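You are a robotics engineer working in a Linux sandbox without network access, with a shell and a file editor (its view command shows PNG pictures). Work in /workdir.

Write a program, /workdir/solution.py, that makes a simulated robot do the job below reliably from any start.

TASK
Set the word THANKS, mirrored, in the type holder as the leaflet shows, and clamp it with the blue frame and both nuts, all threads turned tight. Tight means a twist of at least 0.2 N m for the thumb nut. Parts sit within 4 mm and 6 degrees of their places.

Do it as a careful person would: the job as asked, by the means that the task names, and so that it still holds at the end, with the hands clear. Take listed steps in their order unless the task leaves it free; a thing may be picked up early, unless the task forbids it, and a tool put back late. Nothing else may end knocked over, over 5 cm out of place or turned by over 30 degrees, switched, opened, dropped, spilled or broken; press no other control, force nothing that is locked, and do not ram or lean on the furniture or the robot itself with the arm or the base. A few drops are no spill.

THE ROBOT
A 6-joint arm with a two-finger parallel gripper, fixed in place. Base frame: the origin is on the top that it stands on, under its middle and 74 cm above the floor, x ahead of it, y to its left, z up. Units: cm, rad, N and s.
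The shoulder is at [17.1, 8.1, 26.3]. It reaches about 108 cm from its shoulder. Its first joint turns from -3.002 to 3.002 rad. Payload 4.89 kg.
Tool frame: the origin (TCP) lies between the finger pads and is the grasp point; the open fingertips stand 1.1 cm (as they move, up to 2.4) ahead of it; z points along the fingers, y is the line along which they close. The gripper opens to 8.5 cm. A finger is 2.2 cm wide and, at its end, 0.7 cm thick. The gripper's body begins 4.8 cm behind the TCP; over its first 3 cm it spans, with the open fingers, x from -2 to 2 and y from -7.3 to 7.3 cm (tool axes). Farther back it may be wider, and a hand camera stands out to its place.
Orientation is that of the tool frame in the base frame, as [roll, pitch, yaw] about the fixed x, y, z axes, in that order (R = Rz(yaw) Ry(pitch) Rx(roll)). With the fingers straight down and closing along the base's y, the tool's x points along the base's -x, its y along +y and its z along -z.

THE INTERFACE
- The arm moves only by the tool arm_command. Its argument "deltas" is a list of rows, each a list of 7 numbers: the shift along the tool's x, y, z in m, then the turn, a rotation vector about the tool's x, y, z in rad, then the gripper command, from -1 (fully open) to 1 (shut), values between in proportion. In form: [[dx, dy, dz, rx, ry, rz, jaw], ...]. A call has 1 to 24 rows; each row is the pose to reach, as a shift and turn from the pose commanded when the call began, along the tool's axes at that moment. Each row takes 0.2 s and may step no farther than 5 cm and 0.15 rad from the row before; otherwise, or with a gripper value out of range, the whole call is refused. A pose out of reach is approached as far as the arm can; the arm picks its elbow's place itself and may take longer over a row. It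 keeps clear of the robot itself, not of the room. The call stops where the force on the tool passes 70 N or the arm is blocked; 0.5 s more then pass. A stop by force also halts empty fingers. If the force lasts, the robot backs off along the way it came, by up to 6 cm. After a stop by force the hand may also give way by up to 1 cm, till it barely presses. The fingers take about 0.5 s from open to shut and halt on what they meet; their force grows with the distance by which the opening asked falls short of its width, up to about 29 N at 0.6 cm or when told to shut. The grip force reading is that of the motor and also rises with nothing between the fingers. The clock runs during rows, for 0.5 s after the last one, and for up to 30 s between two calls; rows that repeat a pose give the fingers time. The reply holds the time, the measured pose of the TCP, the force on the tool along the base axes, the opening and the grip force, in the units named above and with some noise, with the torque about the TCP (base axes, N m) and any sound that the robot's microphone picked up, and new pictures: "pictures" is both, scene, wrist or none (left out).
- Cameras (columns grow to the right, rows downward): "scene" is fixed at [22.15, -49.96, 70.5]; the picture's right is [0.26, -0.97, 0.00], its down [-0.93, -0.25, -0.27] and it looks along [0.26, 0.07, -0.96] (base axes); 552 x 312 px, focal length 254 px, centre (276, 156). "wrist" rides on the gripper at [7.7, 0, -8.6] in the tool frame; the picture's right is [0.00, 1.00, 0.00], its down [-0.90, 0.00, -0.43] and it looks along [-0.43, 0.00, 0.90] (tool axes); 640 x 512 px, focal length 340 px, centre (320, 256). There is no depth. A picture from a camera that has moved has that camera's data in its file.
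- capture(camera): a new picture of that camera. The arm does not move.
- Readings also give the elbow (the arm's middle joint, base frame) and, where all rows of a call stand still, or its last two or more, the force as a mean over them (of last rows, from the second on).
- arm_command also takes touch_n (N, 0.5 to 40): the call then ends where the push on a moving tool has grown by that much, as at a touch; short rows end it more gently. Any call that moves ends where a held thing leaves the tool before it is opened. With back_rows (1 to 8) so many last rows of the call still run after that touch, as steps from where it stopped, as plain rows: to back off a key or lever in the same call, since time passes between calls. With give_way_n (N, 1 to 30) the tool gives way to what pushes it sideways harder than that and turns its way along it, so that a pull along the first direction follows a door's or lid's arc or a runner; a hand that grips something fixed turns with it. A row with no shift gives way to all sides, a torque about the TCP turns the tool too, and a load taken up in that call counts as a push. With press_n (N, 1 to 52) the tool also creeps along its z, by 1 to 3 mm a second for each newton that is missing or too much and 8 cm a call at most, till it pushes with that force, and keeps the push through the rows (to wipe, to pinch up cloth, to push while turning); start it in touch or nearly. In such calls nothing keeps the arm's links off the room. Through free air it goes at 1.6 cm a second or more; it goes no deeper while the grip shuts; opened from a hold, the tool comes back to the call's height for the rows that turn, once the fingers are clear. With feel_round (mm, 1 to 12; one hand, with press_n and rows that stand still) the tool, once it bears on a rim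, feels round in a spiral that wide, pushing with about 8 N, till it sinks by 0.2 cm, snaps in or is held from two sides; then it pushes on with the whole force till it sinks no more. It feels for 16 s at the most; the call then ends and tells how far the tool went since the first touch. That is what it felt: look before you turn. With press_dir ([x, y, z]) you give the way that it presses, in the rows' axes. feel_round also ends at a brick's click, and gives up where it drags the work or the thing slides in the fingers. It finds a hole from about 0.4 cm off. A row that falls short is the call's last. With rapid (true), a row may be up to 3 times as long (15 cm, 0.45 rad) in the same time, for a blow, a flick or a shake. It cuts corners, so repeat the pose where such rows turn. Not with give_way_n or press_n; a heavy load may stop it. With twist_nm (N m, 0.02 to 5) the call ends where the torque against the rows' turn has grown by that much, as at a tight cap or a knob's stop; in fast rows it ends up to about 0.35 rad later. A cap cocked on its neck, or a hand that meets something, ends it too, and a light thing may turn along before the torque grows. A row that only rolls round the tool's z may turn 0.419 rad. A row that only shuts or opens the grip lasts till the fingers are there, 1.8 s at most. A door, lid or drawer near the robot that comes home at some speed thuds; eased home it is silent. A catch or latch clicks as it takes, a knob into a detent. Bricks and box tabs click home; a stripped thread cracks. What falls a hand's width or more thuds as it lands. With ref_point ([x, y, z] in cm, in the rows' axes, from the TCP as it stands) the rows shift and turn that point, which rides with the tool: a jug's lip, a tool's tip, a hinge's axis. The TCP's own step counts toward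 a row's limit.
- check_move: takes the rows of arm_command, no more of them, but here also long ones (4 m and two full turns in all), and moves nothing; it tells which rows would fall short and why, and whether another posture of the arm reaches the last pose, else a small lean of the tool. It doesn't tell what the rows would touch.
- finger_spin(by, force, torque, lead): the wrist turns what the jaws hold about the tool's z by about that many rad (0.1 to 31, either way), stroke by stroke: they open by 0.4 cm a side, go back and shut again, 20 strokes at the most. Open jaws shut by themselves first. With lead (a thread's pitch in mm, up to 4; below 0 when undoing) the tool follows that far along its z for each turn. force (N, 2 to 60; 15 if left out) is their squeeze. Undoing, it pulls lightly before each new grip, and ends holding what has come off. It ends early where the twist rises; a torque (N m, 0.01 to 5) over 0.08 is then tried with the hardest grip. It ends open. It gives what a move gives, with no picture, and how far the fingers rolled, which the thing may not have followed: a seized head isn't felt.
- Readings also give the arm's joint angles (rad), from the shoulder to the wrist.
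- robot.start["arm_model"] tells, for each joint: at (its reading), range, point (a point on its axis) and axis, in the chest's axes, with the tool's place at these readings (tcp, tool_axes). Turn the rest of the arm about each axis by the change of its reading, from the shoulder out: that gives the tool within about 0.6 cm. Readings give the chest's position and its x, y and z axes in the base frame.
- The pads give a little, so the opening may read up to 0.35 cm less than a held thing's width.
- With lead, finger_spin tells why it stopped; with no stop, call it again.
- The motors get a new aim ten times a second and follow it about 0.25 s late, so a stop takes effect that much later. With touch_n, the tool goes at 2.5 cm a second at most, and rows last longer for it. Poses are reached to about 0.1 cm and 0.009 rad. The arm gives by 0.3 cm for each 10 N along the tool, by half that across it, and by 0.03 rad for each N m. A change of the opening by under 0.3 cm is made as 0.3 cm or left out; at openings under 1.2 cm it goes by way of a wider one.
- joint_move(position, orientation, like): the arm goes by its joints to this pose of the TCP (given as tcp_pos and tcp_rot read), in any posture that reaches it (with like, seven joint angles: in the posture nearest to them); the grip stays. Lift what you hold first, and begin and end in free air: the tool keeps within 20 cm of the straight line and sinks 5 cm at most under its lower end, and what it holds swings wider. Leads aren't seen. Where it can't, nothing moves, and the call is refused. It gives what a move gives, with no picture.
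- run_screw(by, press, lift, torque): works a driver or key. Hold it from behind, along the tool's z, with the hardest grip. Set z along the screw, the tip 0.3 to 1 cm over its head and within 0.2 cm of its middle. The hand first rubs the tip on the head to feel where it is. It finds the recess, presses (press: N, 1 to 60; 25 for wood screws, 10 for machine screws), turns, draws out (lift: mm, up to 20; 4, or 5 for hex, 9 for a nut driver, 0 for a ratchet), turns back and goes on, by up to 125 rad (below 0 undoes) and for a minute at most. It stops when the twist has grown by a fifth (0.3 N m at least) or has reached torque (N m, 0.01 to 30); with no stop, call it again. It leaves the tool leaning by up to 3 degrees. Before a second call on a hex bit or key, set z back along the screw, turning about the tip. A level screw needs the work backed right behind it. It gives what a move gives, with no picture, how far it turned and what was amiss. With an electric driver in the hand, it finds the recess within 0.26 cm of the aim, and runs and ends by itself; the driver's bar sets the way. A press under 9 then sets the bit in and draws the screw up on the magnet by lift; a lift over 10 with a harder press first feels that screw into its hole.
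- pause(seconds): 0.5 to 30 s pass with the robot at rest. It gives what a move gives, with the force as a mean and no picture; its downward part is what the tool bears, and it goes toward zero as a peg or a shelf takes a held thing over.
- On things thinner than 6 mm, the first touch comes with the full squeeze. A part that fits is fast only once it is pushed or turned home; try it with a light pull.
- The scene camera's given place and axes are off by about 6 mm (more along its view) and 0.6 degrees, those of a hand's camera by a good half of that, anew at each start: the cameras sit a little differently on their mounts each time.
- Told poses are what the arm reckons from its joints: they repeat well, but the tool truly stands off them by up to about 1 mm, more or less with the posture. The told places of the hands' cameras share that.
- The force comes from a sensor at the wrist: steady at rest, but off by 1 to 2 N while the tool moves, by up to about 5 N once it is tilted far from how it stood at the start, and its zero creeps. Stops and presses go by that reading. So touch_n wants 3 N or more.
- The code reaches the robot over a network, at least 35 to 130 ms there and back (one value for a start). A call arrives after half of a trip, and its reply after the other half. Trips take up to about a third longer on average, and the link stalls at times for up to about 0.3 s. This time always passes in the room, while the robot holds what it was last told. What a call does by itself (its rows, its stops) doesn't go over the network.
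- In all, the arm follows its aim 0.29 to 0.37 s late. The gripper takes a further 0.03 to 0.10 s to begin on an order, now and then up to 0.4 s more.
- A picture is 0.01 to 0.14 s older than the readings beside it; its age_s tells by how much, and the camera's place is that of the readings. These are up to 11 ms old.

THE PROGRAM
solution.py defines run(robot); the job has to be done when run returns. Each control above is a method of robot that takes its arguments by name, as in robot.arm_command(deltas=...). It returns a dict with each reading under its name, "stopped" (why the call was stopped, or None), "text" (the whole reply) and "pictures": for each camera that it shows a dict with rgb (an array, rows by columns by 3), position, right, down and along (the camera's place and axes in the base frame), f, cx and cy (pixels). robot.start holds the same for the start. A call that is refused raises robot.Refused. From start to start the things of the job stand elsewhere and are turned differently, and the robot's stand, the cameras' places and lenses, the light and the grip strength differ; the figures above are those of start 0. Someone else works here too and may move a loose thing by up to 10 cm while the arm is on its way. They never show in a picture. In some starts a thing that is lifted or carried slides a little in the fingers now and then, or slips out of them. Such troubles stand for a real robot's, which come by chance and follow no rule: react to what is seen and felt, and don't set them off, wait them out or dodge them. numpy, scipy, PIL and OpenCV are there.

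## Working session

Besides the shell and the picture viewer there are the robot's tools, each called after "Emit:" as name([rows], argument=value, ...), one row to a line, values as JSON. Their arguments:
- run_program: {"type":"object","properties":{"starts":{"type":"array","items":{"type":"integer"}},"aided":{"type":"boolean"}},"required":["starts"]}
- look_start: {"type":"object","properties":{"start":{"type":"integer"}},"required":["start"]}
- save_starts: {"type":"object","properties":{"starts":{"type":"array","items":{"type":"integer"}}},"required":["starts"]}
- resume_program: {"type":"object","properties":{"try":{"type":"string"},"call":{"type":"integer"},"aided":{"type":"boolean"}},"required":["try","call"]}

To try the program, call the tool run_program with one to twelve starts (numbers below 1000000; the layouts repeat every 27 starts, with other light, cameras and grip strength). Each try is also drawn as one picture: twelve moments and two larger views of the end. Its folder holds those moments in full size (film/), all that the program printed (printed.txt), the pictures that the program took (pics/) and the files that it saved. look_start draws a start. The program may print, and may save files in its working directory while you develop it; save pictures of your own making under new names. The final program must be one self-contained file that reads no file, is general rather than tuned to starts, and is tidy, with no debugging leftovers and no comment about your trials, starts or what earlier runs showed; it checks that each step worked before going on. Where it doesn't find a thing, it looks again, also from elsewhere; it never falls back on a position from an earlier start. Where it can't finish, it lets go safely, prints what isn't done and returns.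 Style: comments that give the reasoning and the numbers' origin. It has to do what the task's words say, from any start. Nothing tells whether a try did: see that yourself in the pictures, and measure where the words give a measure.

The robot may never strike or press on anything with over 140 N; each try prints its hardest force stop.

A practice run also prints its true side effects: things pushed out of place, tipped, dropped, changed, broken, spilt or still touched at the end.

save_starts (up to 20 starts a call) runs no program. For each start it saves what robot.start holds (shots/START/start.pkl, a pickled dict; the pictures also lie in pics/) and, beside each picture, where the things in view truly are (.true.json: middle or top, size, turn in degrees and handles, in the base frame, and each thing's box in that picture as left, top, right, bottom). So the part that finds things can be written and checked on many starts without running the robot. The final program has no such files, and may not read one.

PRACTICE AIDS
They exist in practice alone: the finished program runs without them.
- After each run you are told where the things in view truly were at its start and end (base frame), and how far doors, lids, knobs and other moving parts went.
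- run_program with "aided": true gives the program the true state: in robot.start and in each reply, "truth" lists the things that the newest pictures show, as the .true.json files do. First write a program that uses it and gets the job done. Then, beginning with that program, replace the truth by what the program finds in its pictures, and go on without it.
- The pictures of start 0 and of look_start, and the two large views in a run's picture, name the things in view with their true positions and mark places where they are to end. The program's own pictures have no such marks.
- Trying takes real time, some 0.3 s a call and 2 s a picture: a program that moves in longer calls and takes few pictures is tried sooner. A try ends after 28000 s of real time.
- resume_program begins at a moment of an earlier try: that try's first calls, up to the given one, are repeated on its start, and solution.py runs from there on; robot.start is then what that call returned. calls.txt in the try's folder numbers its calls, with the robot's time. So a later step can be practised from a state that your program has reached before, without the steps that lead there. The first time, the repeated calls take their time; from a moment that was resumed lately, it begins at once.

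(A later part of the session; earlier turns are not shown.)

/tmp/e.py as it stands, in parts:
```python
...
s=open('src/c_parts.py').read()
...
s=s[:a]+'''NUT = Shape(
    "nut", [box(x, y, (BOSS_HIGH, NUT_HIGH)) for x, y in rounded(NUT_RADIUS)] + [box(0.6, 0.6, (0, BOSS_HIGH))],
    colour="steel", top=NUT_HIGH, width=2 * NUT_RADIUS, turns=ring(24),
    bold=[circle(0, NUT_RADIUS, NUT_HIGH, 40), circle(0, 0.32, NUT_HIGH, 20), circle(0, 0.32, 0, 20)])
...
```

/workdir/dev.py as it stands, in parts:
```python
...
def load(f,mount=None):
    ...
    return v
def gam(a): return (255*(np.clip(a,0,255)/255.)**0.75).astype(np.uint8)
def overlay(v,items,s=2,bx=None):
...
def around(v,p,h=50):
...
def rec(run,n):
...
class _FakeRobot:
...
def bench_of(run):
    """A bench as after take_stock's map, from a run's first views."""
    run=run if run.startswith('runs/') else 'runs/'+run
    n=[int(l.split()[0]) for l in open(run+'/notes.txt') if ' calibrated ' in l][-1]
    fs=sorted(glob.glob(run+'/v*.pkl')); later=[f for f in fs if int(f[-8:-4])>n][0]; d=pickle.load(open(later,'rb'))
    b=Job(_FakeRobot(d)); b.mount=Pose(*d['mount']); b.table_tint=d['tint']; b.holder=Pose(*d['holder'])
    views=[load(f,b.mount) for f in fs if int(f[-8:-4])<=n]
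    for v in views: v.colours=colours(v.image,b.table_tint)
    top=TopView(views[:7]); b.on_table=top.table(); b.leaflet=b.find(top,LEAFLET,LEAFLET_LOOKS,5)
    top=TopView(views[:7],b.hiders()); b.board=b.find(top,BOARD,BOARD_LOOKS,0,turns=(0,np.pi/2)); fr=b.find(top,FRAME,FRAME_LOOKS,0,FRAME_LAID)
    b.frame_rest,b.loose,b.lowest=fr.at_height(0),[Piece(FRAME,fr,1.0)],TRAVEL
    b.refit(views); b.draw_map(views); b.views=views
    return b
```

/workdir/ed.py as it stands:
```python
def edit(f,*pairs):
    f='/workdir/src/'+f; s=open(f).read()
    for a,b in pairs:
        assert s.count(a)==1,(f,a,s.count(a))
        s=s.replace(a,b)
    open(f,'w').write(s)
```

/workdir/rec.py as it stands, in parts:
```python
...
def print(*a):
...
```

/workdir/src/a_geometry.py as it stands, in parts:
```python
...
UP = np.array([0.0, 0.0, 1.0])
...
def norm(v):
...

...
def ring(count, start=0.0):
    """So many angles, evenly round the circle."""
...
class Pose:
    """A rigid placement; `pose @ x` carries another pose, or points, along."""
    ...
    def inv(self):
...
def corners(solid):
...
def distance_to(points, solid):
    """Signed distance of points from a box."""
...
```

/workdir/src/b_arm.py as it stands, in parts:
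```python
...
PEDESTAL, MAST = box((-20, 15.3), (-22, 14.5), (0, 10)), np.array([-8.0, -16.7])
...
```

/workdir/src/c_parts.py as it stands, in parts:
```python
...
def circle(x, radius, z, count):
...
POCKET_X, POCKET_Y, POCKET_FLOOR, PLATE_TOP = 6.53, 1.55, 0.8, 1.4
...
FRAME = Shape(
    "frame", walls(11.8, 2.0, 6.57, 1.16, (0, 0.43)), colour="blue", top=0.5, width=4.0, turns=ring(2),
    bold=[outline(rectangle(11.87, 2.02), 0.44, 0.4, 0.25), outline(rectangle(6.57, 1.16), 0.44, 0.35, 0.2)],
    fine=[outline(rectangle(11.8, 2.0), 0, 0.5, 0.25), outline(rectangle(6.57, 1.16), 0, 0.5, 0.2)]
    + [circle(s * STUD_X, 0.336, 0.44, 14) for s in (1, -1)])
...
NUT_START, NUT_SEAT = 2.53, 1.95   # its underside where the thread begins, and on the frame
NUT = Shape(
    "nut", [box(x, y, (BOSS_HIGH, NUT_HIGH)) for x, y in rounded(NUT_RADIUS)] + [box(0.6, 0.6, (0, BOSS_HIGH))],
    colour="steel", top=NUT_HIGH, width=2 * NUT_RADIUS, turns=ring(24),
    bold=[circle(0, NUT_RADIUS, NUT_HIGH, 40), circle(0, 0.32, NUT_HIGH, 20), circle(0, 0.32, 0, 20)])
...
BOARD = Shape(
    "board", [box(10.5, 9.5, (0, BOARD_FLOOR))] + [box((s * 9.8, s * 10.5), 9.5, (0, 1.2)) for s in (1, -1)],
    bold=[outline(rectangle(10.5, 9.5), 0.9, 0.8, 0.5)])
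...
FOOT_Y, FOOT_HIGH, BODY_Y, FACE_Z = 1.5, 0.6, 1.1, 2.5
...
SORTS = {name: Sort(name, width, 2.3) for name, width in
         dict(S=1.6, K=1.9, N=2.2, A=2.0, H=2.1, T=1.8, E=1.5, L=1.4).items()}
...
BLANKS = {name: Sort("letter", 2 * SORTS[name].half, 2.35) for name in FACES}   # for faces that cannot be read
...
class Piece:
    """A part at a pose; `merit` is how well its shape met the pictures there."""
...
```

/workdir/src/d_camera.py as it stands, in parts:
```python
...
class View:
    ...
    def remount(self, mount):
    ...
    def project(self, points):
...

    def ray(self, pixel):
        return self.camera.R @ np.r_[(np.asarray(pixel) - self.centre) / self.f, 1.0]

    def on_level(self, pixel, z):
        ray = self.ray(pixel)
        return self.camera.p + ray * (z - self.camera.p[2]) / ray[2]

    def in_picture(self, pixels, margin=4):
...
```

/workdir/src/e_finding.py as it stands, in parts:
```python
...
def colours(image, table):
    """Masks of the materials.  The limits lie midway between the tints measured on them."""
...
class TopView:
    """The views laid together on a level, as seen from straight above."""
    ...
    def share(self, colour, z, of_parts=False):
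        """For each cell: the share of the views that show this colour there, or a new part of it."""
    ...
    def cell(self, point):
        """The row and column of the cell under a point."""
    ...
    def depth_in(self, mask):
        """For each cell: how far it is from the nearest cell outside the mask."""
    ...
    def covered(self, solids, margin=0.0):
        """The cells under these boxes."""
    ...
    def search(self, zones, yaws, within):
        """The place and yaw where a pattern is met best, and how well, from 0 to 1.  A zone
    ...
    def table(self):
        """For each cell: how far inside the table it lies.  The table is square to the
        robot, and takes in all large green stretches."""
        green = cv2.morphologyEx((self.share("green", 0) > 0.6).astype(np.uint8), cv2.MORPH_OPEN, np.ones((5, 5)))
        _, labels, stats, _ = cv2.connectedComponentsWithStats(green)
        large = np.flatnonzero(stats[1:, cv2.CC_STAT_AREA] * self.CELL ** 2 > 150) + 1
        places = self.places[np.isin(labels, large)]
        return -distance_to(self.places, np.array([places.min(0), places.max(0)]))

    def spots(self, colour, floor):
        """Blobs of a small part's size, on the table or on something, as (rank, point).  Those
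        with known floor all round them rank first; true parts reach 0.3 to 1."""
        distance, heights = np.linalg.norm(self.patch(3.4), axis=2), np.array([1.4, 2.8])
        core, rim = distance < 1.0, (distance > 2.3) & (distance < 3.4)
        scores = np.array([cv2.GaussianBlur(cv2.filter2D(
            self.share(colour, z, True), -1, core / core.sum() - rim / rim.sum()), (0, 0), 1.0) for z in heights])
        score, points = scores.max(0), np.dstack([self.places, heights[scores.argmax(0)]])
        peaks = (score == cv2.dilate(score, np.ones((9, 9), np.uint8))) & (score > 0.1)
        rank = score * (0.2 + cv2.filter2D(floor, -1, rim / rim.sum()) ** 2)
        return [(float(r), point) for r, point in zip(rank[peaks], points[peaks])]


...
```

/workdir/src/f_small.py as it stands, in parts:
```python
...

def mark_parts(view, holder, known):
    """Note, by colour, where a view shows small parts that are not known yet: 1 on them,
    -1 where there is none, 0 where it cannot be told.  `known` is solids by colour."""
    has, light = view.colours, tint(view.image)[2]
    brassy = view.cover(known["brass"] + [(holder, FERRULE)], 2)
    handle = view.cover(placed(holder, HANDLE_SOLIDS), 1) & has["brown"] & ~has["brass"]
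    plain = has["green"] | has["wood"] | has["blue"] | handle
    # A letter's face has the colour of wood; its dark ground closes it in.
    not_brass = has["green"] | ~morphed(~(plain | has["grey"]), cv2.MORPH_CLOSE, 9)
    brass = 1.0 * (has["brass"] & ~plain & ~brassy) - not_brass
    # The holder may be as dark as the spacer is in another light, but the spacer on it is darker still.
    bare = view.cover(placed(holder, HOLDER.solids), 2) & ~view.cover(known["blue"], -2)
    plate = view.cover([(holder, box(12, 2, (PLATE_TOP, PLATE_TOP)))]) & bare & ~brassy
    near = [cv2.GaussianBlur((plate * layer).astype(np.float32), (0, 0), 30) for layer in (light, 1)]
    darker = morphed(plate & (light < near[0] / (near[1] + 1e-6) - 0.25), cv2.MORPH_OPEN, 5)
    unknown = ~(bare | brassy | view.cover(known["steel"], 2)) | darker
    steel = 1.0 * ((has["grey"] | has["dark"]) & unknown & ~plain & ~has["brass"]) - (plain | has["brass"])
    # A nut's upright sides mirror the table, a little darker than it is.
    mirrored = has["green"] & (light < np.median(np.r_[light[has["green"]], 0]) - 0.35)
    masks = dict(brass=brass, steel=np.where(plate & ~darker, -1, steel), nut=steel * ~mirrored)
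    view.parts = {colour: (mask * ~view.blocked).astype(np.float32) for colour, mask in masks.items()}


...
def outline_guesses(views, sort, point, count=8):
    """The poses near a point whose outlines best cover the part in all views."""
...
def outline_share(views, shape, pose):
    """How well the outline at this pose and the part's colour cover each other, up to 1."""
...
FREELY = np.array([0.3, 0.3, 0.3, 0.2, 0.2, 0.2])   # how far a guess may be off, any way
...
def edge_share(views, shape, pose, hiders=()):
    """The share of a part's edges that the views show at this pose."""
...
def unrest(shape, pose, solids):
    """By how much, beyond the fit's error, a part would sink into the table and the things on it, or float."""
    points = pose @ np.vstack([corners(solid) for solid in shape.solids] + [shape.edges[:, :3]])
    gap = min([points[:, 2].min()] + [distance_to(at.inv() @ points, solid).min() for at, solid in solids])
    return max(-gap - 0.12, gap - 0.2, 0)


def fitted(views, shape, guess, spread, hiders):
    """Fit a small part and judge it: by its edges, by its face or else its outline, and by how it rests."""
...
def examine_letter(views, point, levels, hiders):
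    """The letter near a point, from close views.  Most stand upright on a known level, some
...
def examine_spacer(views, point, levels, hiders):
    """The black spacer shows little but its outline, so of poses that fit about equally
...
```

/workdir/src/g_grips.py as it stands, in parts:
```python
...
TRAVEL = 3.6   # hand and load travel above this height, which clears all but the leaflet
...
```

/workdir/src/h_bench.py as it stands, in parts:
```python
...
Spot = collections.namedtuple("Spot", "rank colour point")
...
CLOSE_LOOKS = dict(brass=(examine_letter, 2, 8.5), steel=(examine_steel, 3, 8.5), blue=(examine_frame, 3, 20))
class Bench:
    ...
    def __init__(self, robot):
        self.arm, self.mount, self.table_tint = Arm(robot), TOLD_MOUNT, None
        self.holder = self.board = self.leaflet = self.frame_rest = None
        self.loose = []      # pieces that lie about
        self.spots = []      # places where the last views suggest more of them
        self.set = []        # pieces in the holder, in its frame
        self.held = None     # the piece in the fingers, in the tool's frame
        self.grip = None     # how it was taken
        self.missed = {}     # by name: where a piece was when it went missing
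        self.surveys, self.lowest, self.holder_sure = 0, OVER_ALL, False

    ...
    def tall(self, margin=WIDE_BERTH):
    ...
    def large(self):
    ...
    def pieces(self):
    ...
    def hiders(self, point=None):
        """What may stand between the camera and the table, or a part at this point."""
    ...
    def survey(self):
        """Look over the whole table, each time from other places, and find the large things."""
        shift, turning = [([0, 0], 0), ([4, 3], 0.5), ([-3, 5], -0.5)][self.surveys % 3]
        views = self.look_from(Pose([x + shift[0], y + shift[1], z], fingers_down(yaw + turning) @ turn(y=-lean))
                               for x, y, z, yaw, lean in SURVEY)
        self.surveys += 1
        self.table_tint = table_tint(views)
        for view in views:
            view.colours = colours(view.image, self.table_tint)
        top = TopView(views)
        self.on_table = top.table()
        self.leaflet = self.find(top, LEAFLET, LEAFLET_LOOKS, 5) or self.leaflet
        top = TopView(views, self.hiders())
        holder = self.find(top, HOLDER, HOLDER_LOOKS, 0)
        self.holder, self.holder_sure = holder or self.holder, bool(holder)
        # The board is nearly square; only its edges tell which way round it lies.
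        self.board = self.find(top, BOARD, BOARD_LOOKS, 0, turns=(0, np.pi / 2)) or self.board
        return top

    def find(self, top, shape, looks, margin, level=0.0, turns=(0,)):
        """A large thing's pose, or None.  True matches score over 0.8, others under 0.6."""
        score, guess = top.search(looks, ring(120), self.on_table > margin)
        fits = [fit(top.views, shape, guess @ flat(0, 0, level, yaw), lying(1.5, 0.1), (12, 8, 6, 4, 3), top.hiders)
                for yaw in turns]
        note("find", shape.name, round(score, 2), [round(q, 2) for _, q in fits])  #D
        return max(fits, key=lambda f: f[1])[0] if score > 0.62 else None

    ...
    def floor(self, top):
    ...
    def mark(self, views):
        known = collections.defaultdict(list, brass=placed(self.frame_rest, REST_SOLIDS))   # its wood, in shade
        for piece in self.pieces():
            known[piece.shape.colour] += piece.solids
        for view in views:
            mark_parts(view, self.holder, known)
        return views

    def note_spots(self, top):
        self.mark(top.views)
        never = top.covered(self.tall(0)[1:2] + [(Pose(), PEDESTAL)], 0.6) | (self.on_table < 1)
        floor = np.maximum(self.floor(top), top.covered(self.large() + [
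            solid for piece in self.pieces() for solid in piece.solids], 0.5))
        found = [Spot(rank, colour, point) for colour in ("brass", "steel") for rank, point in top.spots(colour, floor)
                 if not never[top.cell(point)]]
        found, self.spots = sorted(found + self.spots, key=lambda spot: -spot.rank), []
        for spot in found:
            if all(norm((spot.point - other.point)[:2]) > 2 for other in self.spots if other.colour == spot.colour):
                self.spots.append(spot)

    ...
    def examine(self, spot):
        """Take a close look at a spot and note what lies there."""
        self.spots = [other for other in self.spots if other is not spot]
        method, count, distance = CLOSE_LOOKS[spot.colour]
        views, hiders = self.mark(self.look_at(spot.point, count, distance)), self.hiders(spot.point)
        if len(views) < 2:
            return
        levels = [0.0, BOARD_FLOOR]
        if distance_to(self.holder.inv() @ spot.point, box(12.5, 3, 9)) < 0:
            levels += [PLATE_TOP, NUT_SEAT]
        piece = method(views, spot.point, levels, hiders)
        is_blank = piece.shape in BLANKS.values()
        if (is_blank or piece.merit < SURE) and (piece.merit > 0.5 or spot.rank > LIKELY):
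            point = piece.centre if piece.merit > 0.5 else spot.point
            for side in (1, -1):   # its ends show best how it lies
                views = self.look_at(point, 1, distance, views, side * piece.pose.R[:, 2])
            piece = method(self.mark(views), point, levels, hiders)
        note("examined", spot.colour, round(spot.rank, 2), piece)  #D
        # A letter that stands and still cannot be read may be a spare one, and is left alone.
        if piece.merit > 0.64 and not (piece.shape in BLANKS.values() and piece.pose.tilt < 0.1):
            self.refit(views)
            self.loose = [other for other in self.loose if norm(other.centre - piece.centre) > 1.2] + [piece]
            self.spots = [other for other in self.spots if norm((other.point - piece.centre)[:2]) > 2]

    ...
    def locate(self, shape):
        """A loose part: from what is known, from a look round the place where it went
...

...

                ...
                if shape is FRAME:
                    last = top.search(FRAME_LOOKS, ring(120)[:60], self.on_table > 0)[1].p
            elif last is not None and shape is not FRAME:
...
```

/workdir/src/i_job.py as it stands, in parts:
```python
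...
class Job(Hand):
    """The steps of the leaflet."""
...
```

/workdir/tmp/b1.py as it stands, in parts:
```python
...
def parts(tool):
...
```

```bash
cd /workdir; for s in 6 19 21; do echo == $s; grep -n 'X DROP' runs/024_start$s/notes.txt | tail -1; tac runs/024_start$s/notes.txt | awk '{print} /X DROP/{exit}' | tac | cut -c1-150 | head -24; done
```

```text
== 6
161:652 X DROP T [3.35 0.72 4.29]
652 X DROP T [3.35 0.72 4.29]
657 PRINT Trying again: the T slipped out of the fingers.
674 examined brass 0.95 letter@(27.1,-50.3,1.49 y-174 t95) m0.45
682 examined brass 0.38 letter@(17.1,-56.6,-0.91 y106 t19) m-0.22
696 find leaflet 0.93 [0.71]
696 find holder 0.86 [0.71]
696 find board 0.94 [0.72, 0.51]
705 examined brass 1.0 letter@(27.0,-49.9,1.82 y-115 t115) m0.47
714 examined brass 0.56 letter@(16.8,-56.3,0.67 y105 t156) m-0.46
723 examined brass 0.42 letter@(26.2,11.8,0.41 y-179 t96) m-0.05
739 find leaflet 0.92 [0.65]
739 find holder 0.87 [0.8]
739 find board 0.96 [0.93, 0.65]
748 examined brass 0.97 letter@(25.9,-48.5,2.02 y-92 t91) m0.57
756 examined brass 0.48 letter@(17.3,-56.2,2.42 y-73 t160) m0.13
767 examined brass 0.42 letter@(27.5,13.0,1.02 y123 t77) m0.42
771 examined brass 0.06 letter@(28.0,18.4,5.42 y21 t66) m-1.35
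771 PRINT Stopped, because the T was not found.  Not done: setting the T, setting the spacer, laying the frame on, screwing on the nut by the S, screw
== 19
76:242 X DROP A [-2.73 0.30 4.38]
242 X DROP A [-2.73 0.30 4.38]
247 PRINT Trying again: the A slipped out of the fingers.
258 examined brass 0.6 H@(44.0,-74.7,-0.00 y-75 t0) m0.84
262 examined brass 0.57 T@(42.1,-68.5,-0.00 y-135 t0) m0.82
266 examined brass 0.13 letter@(24.1,-57.7,1.29 y-8 t100) m0.31
275 examined brass 0.49 letter@(25.6,8.5,1.55 y32 t61) m0.33
289 find leaflet 0.97 [0.64]
289 find holder 0.85 [0.82]
289 find board 0.96 [0.81, 0.58]
293 examined brass 0.19 letter@(24.0,-62.7,-1.75 y-1 t22) m-0.47
297 examined brass 0.18 letter@(23.8,-57.3,2.22 y1 t109) m0.30
307 examined brass 0.44 letter@(26.3,7.3,1.46 y-156 t120) m0.14
322 find leaflet 0.97 [0.59]
322 find holder 0.86 [0.84]
322 find board 0.97 [0.82, 0.62]
326 examined brass 0.22 letter@(24.1,-59.4,1.38 y177 t106) m0.38
336 examined brass 0.47 letter@(25.9,8.2,-0.39 y-2 t16) m0.01
345 examined brass 0.06 letter@(25.8,11.9,1.20 y-175 t103) m0.31
345 PRINT Stopped, because the A was not found.  Not done: setting the A, setting the H, setting the T, setting the spacer, laying the frame on, screw
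== 21
121:444 X DROP H [-8.15 -0.55 5.16]
444 X DROP H [-8.15 -0.55 5.16]
449 PRINT Trying again: the H slipped out of the fingers.
461 examined brass 0.45 S@(26.7,-61.2,0.80 y-93 t0) m0.77
470 examined brass 0.28 letter@(51.0,-74.2,2.11 y180 t81) m-0.03
484 find leaflet 0.98 [0.64]
484 find holder 0.8 [0.79]
484 find board 0.97 [0.85, 0.56]
488 examined brass 0.41 S@(26.7,-61.2,0.80 y87 t0) m0.75
499 examined brass 0.5 letter@(26.2,13.3,-0.56 y-175 t15) m0.01
513 find leaflet 0.98 [0.66]
513 find holder 0.86 [0.83]
513 find board 0.96 [0.92, 0.69]
517 examined brass 0.37 S@(26.7,-61.2,0.80 y88 t0) m0.80
527 examined brass 0.49 letter@(26.4,13.8,0.37 y6 t89) m-0.07
532 examined brass 0.18 letter@(18.8,-55.5,1.64 y86 t119) m0.16
539 examined brass 0.08 letter@(25.8,17.0,1.70 y41 t96) m0.28
539 PRINT Stopped, because the H was not found.  Not done: setting the H, setting the T, setting the spacer, laying the frame on, screwing on the nut 
```

```bash
cd /workdir; python3 tmp/e1.py 024_start6 27,-50,2 664 675 tmp/a.png; python3 tmp/e1.py 024_start21 26.7,-63,2.6 455 490 tmp/b.png; python3 - <<'E'
from dev import *
v=rec('024_start19',293); print(v.holder@np.array([-2.7,0,4.5]))
E
python3 -c "
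from PIL import Image
a=Image.open('tmp/a.png');b=Image.open('tmp/b.png');c=Image.new('RGB',(1120,a.height+min(b.height,560)));c.paste(a,(0,0));c.paste(b,(0,a.height));c.save('tmp/c.png')"
```

```text
5
12
[ 26.68916571 -51.74526304   4.49972513]
```

View /workdir/tmp/c.png

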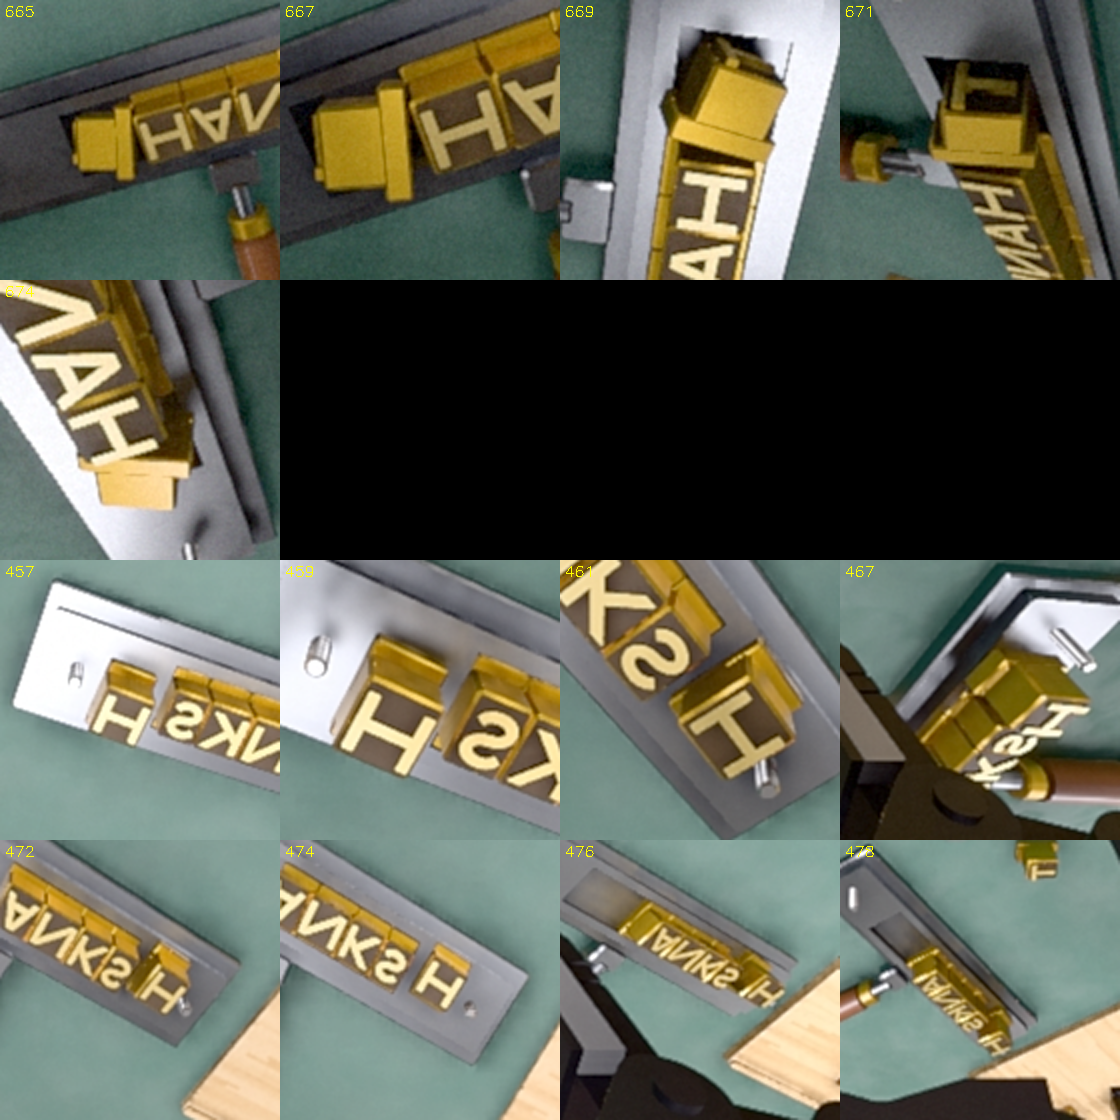

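```bash
cd /workdir; cat >> dev.py <<'E'
def state_bench(run,n):
    """A bench with the state recorded with view n."""
    run=run if run.startswith('runs/') else 'runs/'+run
    d=pickle.load(open(f'{run}/v{n:04d}.pkl','rb')); st=d['state']; P=lambda q:q and Pose(*q)
    b=Job(_FakeRobot(d)); b.mount=Pose(*d['mount']); b.table_tint=d['tint']; b.holder=P(d['holder'])
    b.board,b.leaflet,b.frame_rest,b.lowest=P(st['board']),P(st['leaflet']),P(st['frame_rest']),TRAVEL
    def sh(name,half): return min(BLANKS.values(),key=lambda s:abs(s.half-half)) if name=='letter' else dict(SORTS,nut=NUT,frame=FRAME)[name]
    b.loose,b.set=[[Piece(sh(a,h),Pose(p,R),0.8) for a,h,p,R in st[k]] for k in ('loose','set')]
    first=[rec(run,int(f[-8:-4])) for f in sorted(glob.glob(run+'/v*.pkl'))[:7]]
    for v in first: v.remount(b.mount); v.colours=colours(v.image,b.table_tint)
    top=TopView(first); b.map=top
    t=top.table()
    if t.shape==(2,2): b.table=t
    else: b.on_table=t
    b.table_room=top.depth_in(top.share("green", 0) > 0.4); b.floor_room=top.depth_in(b.floor(top) > 0.4)
    return b
def views_of(run,lo,hi):
    run=run if run.startswith('runs/') else 'runs/'+run
    return [rec(run,n) for n in sorted(int(f[-8:-4]) for f in glob.glob(run+'/v*.pkl')) if lo<=n<=hi]
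def fm(p): return '%s@(%.1f,%.1f,%.2f y%.0f t%.0f) m%.2f'%(p.name,*p.pose.p,np.degrees(p.pose.yaw),np.degrees(p.pose.tilt),p.merit)
def sheet(ims,f,w=4):
    ims=list(ims)
    while len(ims)%w: ims.append(ims[0]*0)
    Image.fromarray(np.vstack([np.hstack(ims[i:i+w]) for i in range(0,len(ims),w)])).save(f)
def parts_im(v,c,bx,s=2):
    m=v.parts[c][bx[1]:bx[3],bx[0]:bx[2]]; im=np.dstack([(m>0)*255,(m==0)*120+(m>0)*255,(m==0)*120]).astype(np.uint8)
    return cv2.resize(im,None,fx=s,fy=s,interpolation=cv2.INTER_NEAREST)
E
cat > tmp/e2.py <<'E'
from dev import *
run='024_start6'; b=state_bench(run,665); V=b.mark(views_of(run,665,674)); p=np.array([26.9,-50.0,2.0])
H=b.hiders(p); K=BLANKS['K']
G=outline_guesses(V,K,p)
for g in G:
    q=fitted(V,K,g,FREELY,H); print(fm(Piece(K,g)),'->',fm(q),round(edge_share(V,K,q.pose,H),2),round(outline_share(V,K,q.pose),2),round(unrest(K,q.pose,H),2))
r=examine_letter(V,p,[0,0.8,1.4,1.95],H); print(fm(r))
sheet([overlay(v,[(r.shape,r.pose)],2,around(v,p,70)) for v in V]+[parts_im(v,'brass',around(v,p,70)) for v in V],'tmp/a.png',5)
E
python3 tmp/e2.py
```

```text
letter@(26.9,-48.3,0.48 y0 t45) m0.00 -> letter@(26.6,-48.2,0.31 y-4 t48) m0.14 0.37 0.73 0.82
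letter@(26.9,-49.8,0.66 y180 t45) m0.00 -> letter@(26.9,-49.5,0.48 y-174 t35) m0.34 0.35 0.77 0.45
letter@(26.9,-48.2,2.05 y0 t125) m0.00 -> letter@(26.9,-48.2,2.20 y1 t131) m0.30 0.33 0.79 0.52
letter@(27.4,-49.3,0.26 y-166 t22) m0.00 -> letter@(27.6,-49.3,0.34 y-161 t29) m0.33 0.35 0.75 0.45
letter@(25.8,-48.8,1.49 y-90 t90) m0.00 -> letter@(25.8,-48.8,1.66 y-95 t95) m0.52 0.42 0.84 0.22
letter@(26.9,-50.1,1.50 y180 t103) m0.00 -> letter@(26.8,-50.0,1.67 y178 t107) m0.46 0.38 0.75 0.22
letter@(25.9,-48.9,1.53 y-84 t90) m0.00 -> letter@(25.8,-48.8,1.56 y-96 t97) m0.49 0.39 0.82 0.22
letter@(28.1,-49.0,1.52 y-96 t90) m0.00 -> letter@(28.0,-48.9,1.35 y-118 t82) m0.36 0.32 0.82 0.41
H@(27.7,-51.0,0.80 y105 t0) m0.81
```

View /workdir/tmp/a.png

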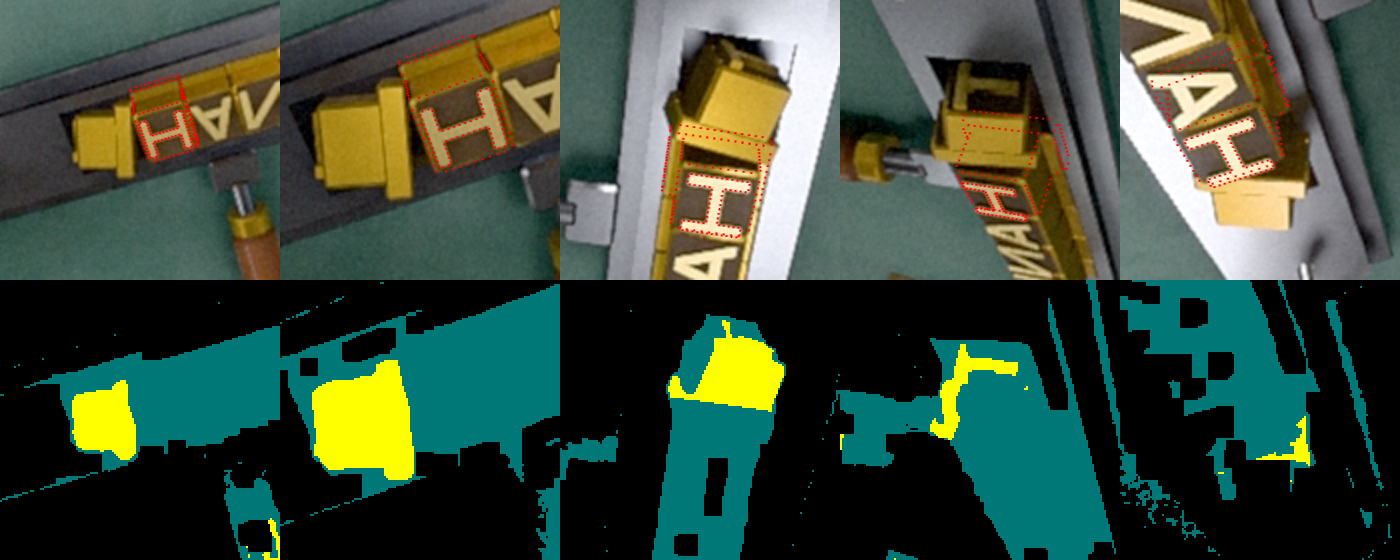

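```bash
cd /workdir; cat > tmp/e2.py <<'E'
from dev import *
run='024_start6'; b=state_bench(run,665); V=b.mark(views_of(run,665,674)); p=np.array([26.9,-50.0,2.0])
H=b.hiders(p); K=BLANKS['K']
t=time.time(); G=outline_guesses(V,K,p,60); print(time.time()-t)
Q=[]
for i,g in enumerate(G):
    q=fitted(V,K,g,FREELY,H); Q.append((q.merit,i,g,q))
print(time.time()-t)
for _,i,g,q in sorted(Q,key=lambda a:-a[0])[:6]:
    print(i,fm(Piece(K,g)),'->',fm(q),round(edge_share(V,K,q.pose,H),2),round(outline_share(V,K,q.pose),2),round(unrest(K,q.pose,H),2), (b.holder.inv()@q.pose).R[:,2].round(2))
r=max(Q,key=lambda a:a[0])[3]
for n,bl in BLANKS.items(): 
    q=fitted(V,bl,r.pose,FREELY,H); print(n,fm(q),round(edge_share(V,bl,q.pose,H),2),round(outline_share(V,bl,q.pose),2),round(unrest(bl,q.pose,H),2))
sheet([overlay(v,[(r.shape,r.pose)],2,around(v,p,70)) for v in V],'tmp/a.png',5)
E
python3 tmp/e2.py
```

```text
3.176504373550415
7.694590330123901
42 letter@(25.9,-48.9,1.38 y45 t90) m0.00 -> letter@(25.9,-48.8,1.49 y-156 t91) m0.52 0.39 0.78 0.13 [-0.24 -0.97 -0.02]
4 letter@(25.8,-48.8,1.49 y-90 t90) m0.00 -> letter@(25.8,-48.8,1.66 y-95 t95) m0.52 0.42 0.84 0.22 [-0.24 -0.97 -0.09]
18 letter@(27.1,-49.7,2.16 y-84 t125) m0.00 -> letter@(27.1,-49.7,1.99 y-92 t121) m0.50 0.36 0.83 0.18 [ 0.85 -0.07 -0.52]
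6 letter@(25.9,-48.9,1.53 y-84 t90) m0.00 -> letter@(25.8,-48.8,1.56 y-96 t97) m0.49 0.39 0.82 0.22 [-0.17 -0.98 -0.12]
56 letter@(27.0,-48.5,2.40 y-24 t158) m0.00 -> letter@(27.1,-48.4,2.41 y-26 t158) m0.48 0.37 0.81 0.22 [-0.18  0.32 -0.93]
33 letter@(26.9,-50.1,1.36 y129 t90) m0.00 -> letter@(27.1,-50.2,1.44 y-177 t90) m0.47 0.45 0.76 0.25 [ 0.97 -0.25 -0.  ]
S letter@(26.0,-48.6,1.71 y-130 t92) m0.60 0.4 0.8 0
K letter@(26.0,-48.6,1.89 y-144 t94) m0.61 0.44 0.79 0
N letter@(26.0,-48.7,1.85 y-130 t95) m0.55 0.46 0.79 0.15
A letter@(26.0,-48.7,1.84 y-125 t94) m0.61 0.43 0.79 0
H letter@(26.0,-48.7,1.85 y-122 t94) m0.59 0.45 0.79 0.07
T letter@(26.0,-48.6,1.70 y-112 t92) m0.61 0.43 0.79 0
E letter@(25.9,-48.6,1.82 y-169 t97) m0.61 0.42 0.79 0
L letter@(25.9,-48.6,1.77 y-150 t95) m0.61 0.42 0.79 0
```

View /workdir/tmp/a.png

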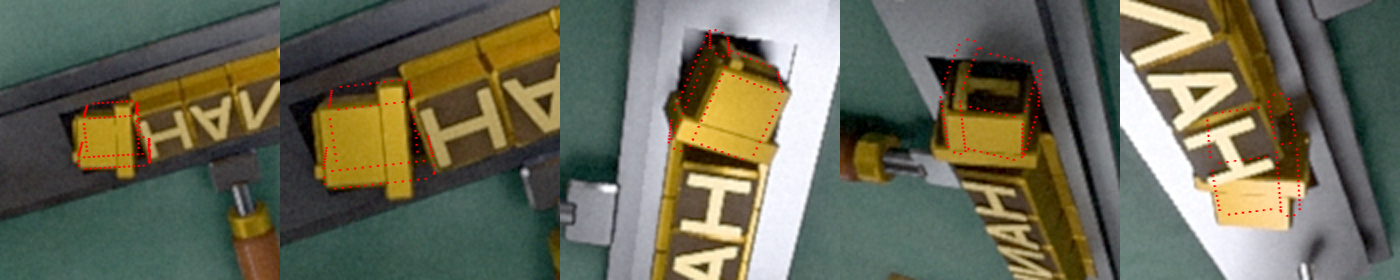

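```bash
cd /workdir; python3 - <<'E'
exec(open('ed.py').read())
edit('e_finding.py',
('''        """For each cell: how far inside the table it lies.  The table is square to the
        robot, and takes in all large green stretches."""''',
'''        """The table's lowest and highest x and y.  It is square to the robot, and takes in
        all large green stretches."""'''),
('''        return -distance_to(self.places, np.array([places.min(0), places.max(0)]))
''','''        return np.array([places.min(0), places.max(0)])

    def inside(self, area):
        """For each cell: how far inside this rectangle it lies."""
        return -distance_to(self.places, area)
'''),
('np.array([1.4, 2.8])','np.array([1.4, 2.8, 4.3])'),
)
edit('d_camera.py',
('''    def ray(self, pixel):
        return self.camera.R @ np.r_[(np.asarray(pixel) - self.centre) / self.f, 1.0]

    def on_level(self, pixel, z):
        ray = self.ray(pixel)
        return self.camera.p + ray * (z - self.camera.p[2]) / ray[2]
''','''    def ground(self):
        """For each pixel: the x and y at which its ray meets the table's level."""
        slopes = (np.dstack(np.meshgrid(*map(np.arange, self.size))) - self.centre) / self.f
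        rays = slopes @ self.camera.R[:, :2].T + self.camera.R[:, 2]
        return self.camera.p[:2] + rays[..., :2] * self.camera.p[2] / np.maximum(-rays[..., 2:], 1e-3)
'''))
edit('f_small.py',
('def mark_parts(view, holder, known):','def mark_parts(view, table, holder, known):'),
('''    steel = 1.0 * ((has["grey"] | has["dark"]) & unknown & ~plain & ~has["brass"]) - (plain | has["brass"])
''','''    # The floor beyond the table's edge is grey too; only what is much darker stands out against it.
    floor = distance_to(view.ground(), table) > -0.5
    unknown &= ~floor | (light < np.median(np.r_[light[floor & ~view.blocked], 0]) - 0.9)
    steel = 1.0 * ((has["grey"] | has["dark"]) & unknown & ~plain & ~has["brass"]) - (plain | has["brass"])
'''),
('''    points = pose @ np.vstack([corners(solid) for solid in shape.solids] + [shape.edges[:, :3]])
''','''    points = pose @ np.vstack([*map(corners, shape.solids), shape.edges[:, :3], UP * shape.top / 2])
'''))
edit('h_bench.py',
('self.holder = self.board = self.leaflet = self.frame_rest = None','self.table = self.holder = self.board = self.leaflet = self.frame_rest = None'),
('''        self.on_table = top.table()
''','''        self.table = top.table()
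'''),
('top.search(looks, ring(120), self.on_table > margin)','top.search(looks, ring(120), top.inside(self.table) > margin)'),
('mark_parts(view, self.holder, known)','mark_parts(view, self.table, self.holder, known)'),
('''        never = top.covered(self.tall(0)[1:2] + [(Pose(), PEDESTAL)], 0.6) | (self.on_table < 1)
        floor = np.maximum(self.floor(top), top.covered(self.large() + [
            solid for piece in self.pieces() for solid in piece.solids], 0.5))
        found = [Spot(rank, colour, point) for colour in ("brass", "steel") for rank, point in top.spots(colour, floor)
                 if not never[top.cell(point)]]
''','''        inside, small = top.inside(self.table), [solid for piece in self.pieces() for solid in piece.solids]
        never = top.covered(self.tall(0)[1:2] + [(Pose(), PEDESTAL)], 0.6) | (inside < 0.3)
        floor = np.maximum(self.floor(top), top.covered(self.large() + small, 0.5) | (inside < 1))
        # The parts are laid out within an arm's length of the holder; other people's things lie farther off.
        found = [Spot(rank * np.interp(norm(point - self.holder.p), (48, 60), (1, 0.3)), colour, point)
                 for colour in ("brass", "steel") for rank, point in top.spots(colour, floor)
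                 if not never[top.cell(point)]]
'''),
('ring(120)[:60], self.on_table > 0)','ring(120)[:60], top.inside(self.table) > 0)'),
('levels += [PLATE_TOP, NUT_SEAT]','levels += [PLATE_TOP, NUT_SEAT, POCKET_FLOOR + FACE_Z]'),
)
E
grep -n 'on_level\|\.ray(\|on_table' src/*.py dev.py
sed -i 's/b.on_table=top.table()/b.table=top.table()/' dev.py
cat > tmp/e3.py <<'E'
from dev import *
def case(run,lo,hi,p,colour,levels=[0,0.8,1.4,1.95,3.3]):
    V=views_of(run,lo,hi); b=state_bench(run,int(V[0].name[-8:-4])); b.mark(V); p=np.array(p,float); t=time.time()
    r=CLOSE_LOOKS[colour][0](V,p,levels,b.hiders(p)); print(run,len(V),fm(r),round(time.time()-t,1))
def spots(run,lo,hi,near,colour):
    V=views_of(run,lo,hi); b=state_bench(run,int(V[0].name[-8:-4])); b.note_spots(TopView(V,b.hiders()))
    print(run,len(V),[(round(s.rank,2),s.point.round(1).tolist(),'*'*int(norm((s.point-near)[:2])<2.5)) for s in b.spots if s.colour==colour][:6])
if __name__=='__main__':
    case('025_start109',430,437,(34.8,-97.6,1.4),'steel',[0,0.8])
    case('025_start109',430,441,(34.8,-97.6,1.4),'steel',[0,0.8])
    spots('024_start21',450,457,(26.7,-63.5,0),'brass')
    spots('024_start19',248,254,(26.7,-51.7,0),'brass')
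    spots('024_start19',276,289,(26.7,-51.7,0),'brass')
    for s,p in ((109,(34.8,-97.6,0)),(111,(26.3,-93.3,0))):
        b=bench_of(f'025_start{s}'); print([(round(s.rank,2),s.point.round(1).tolist(),'*'*int(norm((s.point-p)[:2])<2.5)) for s in b.spots if s.colour=='steel'][:8])
E
python3 tmp/e3.py
```

```text
dev.py:63:    top=TopView(views[:7]); b.on_table=top.table(); b.leaflet=b.find(top,LEAFLET,LEAFLET_LOOKS,5)
dev.py:81:    else: b.on_table=t
025_start109 3 spacer@(34.8,-97.7,0.00 y32 t0) m0.64 3.8
025_start109 5 spacer@(34.8,-97.7,0.00 y32 t0) m0.64 5.8
024_start21 3 [(np.float64(0.52), [50.0, -72.8, 2.8], ''), (np.float64(0.45), [27.2, -63.6, 1.4], '*'), (np.float64(0.14), [18.8, -56.0, 1.4], '')]
024_start19 3 [(np.float64(0.57), [41.2, -68.0, 1.4], ''), (np.float64(0.16), [24.8, -64.4, 2.8], '')]
024_start19 7 [(np.float64(0.18), [26.8, 6.4, 1.4], ''), (np.float64(0.18), [24.8, -62.4, 1.4], ''), (np.float64(0.17), [24.8, -60.0, 1.4], ''), (np.float64(0.14), [44.4, -97.6, 4.3], ''), (np.float64(0.02), [26.8, 12.0, 1.4], '')]
[(np.float64(1.08), [47.6, -29.6, 1.4], ''), (np.float64(0.99), [17.6, -43.6, 1.4], ''), (np.float64(0.81), [34.8, -97.2, 1.4], '*'), (np.float64(0.54), [-14.0, -29.6, 4.3], ''), (np.float64(0.31), [27.2, -10.8, 2.8], ''), (np.float64(0.28), [46.0, -40.8, 1.4], ''), (np.float64(0.25), [46.4, -35.6, 2.8], ''), (np.float64(0.22), [27.2, -55.2, 1.4], '')]
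[(np.float64(1.07), [41.2, -44.0, 1.4], ''), (np.float64(0.99), [25.2, -12.0, 1.4], ''), (np.float64(0.74), [-22.4, -36.4, 1.4], ''), (np.float64(0.73), [26.0, -93.2, 1.4], '*'), (np.float64(0.73), [-20.4, -37.2, 2.8], ''), (np.float64(0.67), [-18.4, -38.0, 4.3], ''), (np.float64(0.42), [-17.6, -22.8, 4.3], ''), (np.float64(0.29), [22.4, -6.0, 2.8], '')]
```

```bash
cd /workdir; grep -h 'examined steel' runs/02[25]_*/notes.txt | awk '{print $5,$NF}' | sed 's/@.*m/ /' | sort | awk '{a[$1]=a[$1]" "$2} END{for(k in a) print k,a[k]}' | cut -c1-900; cat > tmp/e4.py <<'E'
from dev import *
b=bench_of('025_start111'); print(b.table, b.leaflet.p, b.holder.p)
ims=[]
for v in b.views[:7]:
    im=gam(v.image).copy()
    for s in b.spots:
        if s.rank>0.25 and s.colour=='steel':
            u=v.project(s.point); cv2.circle(im,(int(u[0]),int(u[1])),12,(255,0,0),2)
    ims.append(cv2.resize(im,None,fx=.5,fy=.5,interpolation=cv2.INTER_AREA))
V=views_of('025_start109',430,441); b=state_bench('025_start109',432); b.mark(V); p=np.array((34.8,-97.6,1.4))
r=examine_spacer(V,p,[0,0.8],b.hiders(p)); print(edge_share(V,r.shape,r.pose,b.hiders(p)),outline_share(V,r.shape,r.pose))
for v in V[:4]: ims.insert(7,cv2.resize(np.vstack([overlay(v,[(r.shape,r.pose)],2,around(v,p,40)),parts_im(v,'steel',around(v,p,40))]).transpose(1,0,2),(320,256)))
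sheet(ims,'tmp/a.png',4)
E
python3 tmp/e4.py
```

```text
spacer  0.36 0.36 0.38 0.39 0.40 0.41 0.42 0.42 0.46 0.49 0.50 0.58 0.58 0.58 0.70 0.71 0.72 0.72 0.72 0.72 0.73 0.73 0.74 0.77
nut  0.01 0.02 0.03 0.07 0.10 0.14 0.16 0.19 0.19 0.26 0.27 0.27 0.27 0.28 0.28 0.29 0.29 0.29 0.30 0.30 0.30 0.31 0.31 0.32 0.32 0.34 0.34 0.36 0.36 0.37 0.37 0.37 0.39 0.39 0.39 0.39 0.40 0.41 0.41 0.41 0.42 0.45 0.45 0.46 0.47 0.47 0.50 0.51 0.51 0.53 0.53 0.53 0.55 0.57 0.76 0.79 0.83 0.84 0.84 0.85 0.85 0.86 0.88 0.88 0.88 0.88 0.89 0.90 0.90 0.90 0.90 0.90 0.90 0.91 0.91 0.91 0.92 0.92 0.92
[[-22.8 -94.4]
 [ 46.4  17.6]] [ 5.97576743e+00 -6.54539501e+01  1.99680202e-04] [ 1.78584337e+01 -5.68940908e+01 -4.38331390e-03]
0.6336387718656087 0.8922037799610673
```

View /workdir/tmp/a.png

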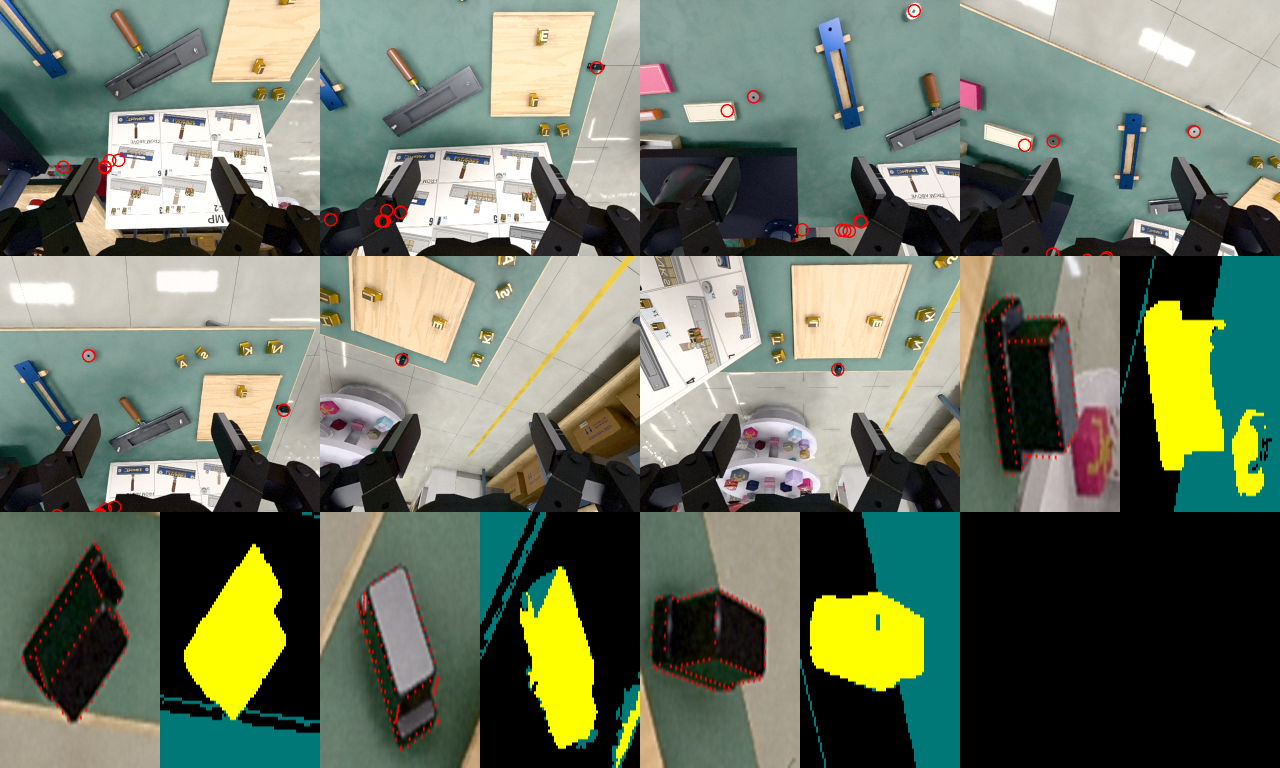

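```bash
cd /workdir; cat > tmp/e4.py <<'E'
from dev import *
V=views_of('025_start109',430,441); b=state_bench('025_start109',432); b.mark(V); p=np.array((34.8,-97.6,1.4))
H=b.hiders(p); r=examine_spacer(V,p,[0,0.8],H); print(fm(r),unrest(r.shape,r.pose,H)); print(b.board.p,np.degrees(b.board.yaw),b.table)
print(open('runs/025_start109/notes.txt').read()[:600])
v=V[1]; sheet([overlay(v,[(BOARD,b.board)],1) for v in V[:4]],'tmp/a.png',2)
E
python3 tmp/e4.py
```

```text
spacer@(34.8,-97.7,0.00 y32 t0) m0.64 0.24995811108888183
[ 2.87860843e+01 -8.61876238e+01 -8.96747669e-05] 89.98480653677107 [[-17.2 -99.2]
 [ 51.2  14.8]]
0 STEP finding the parts 0.0
16 find leaflet 0.97 [0.61]
16 find holder 0.96 [0.73]
16 find board 0.84 [0.49, 0.55]
16 find frame 0.99 [0.67]
16 survey (27.0,-61.0,-0.00 y88 t0) (35.2,-38.3,1.20 y0 t0) (6.0,-52.1,-0.00 y101 t0) (29.3,-86.3,-0.00 y90 t0)
24 calibrated [0.03 -0.51 -0.32 0.12 0.07 0.12] [0.84 0.82 0.81 0.86] (27.7,-61.1,-0.00 y87 t0)
24 STEP setting the S 54.7
28 examined brass 0.82 L@(24.0,-85.5,0.80 y89 t0) m0.77
32 examined brass 0.76 S@(29.4,-78.5,0.80 y-155 t0) m0.77
32 plan S@(29.4,-78.5,0.80 y-155 t0) m0.77 slant 0 2.2 3.9000000000000004 None
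36 hover S 0.95 0.82 [-0.00 0.
```

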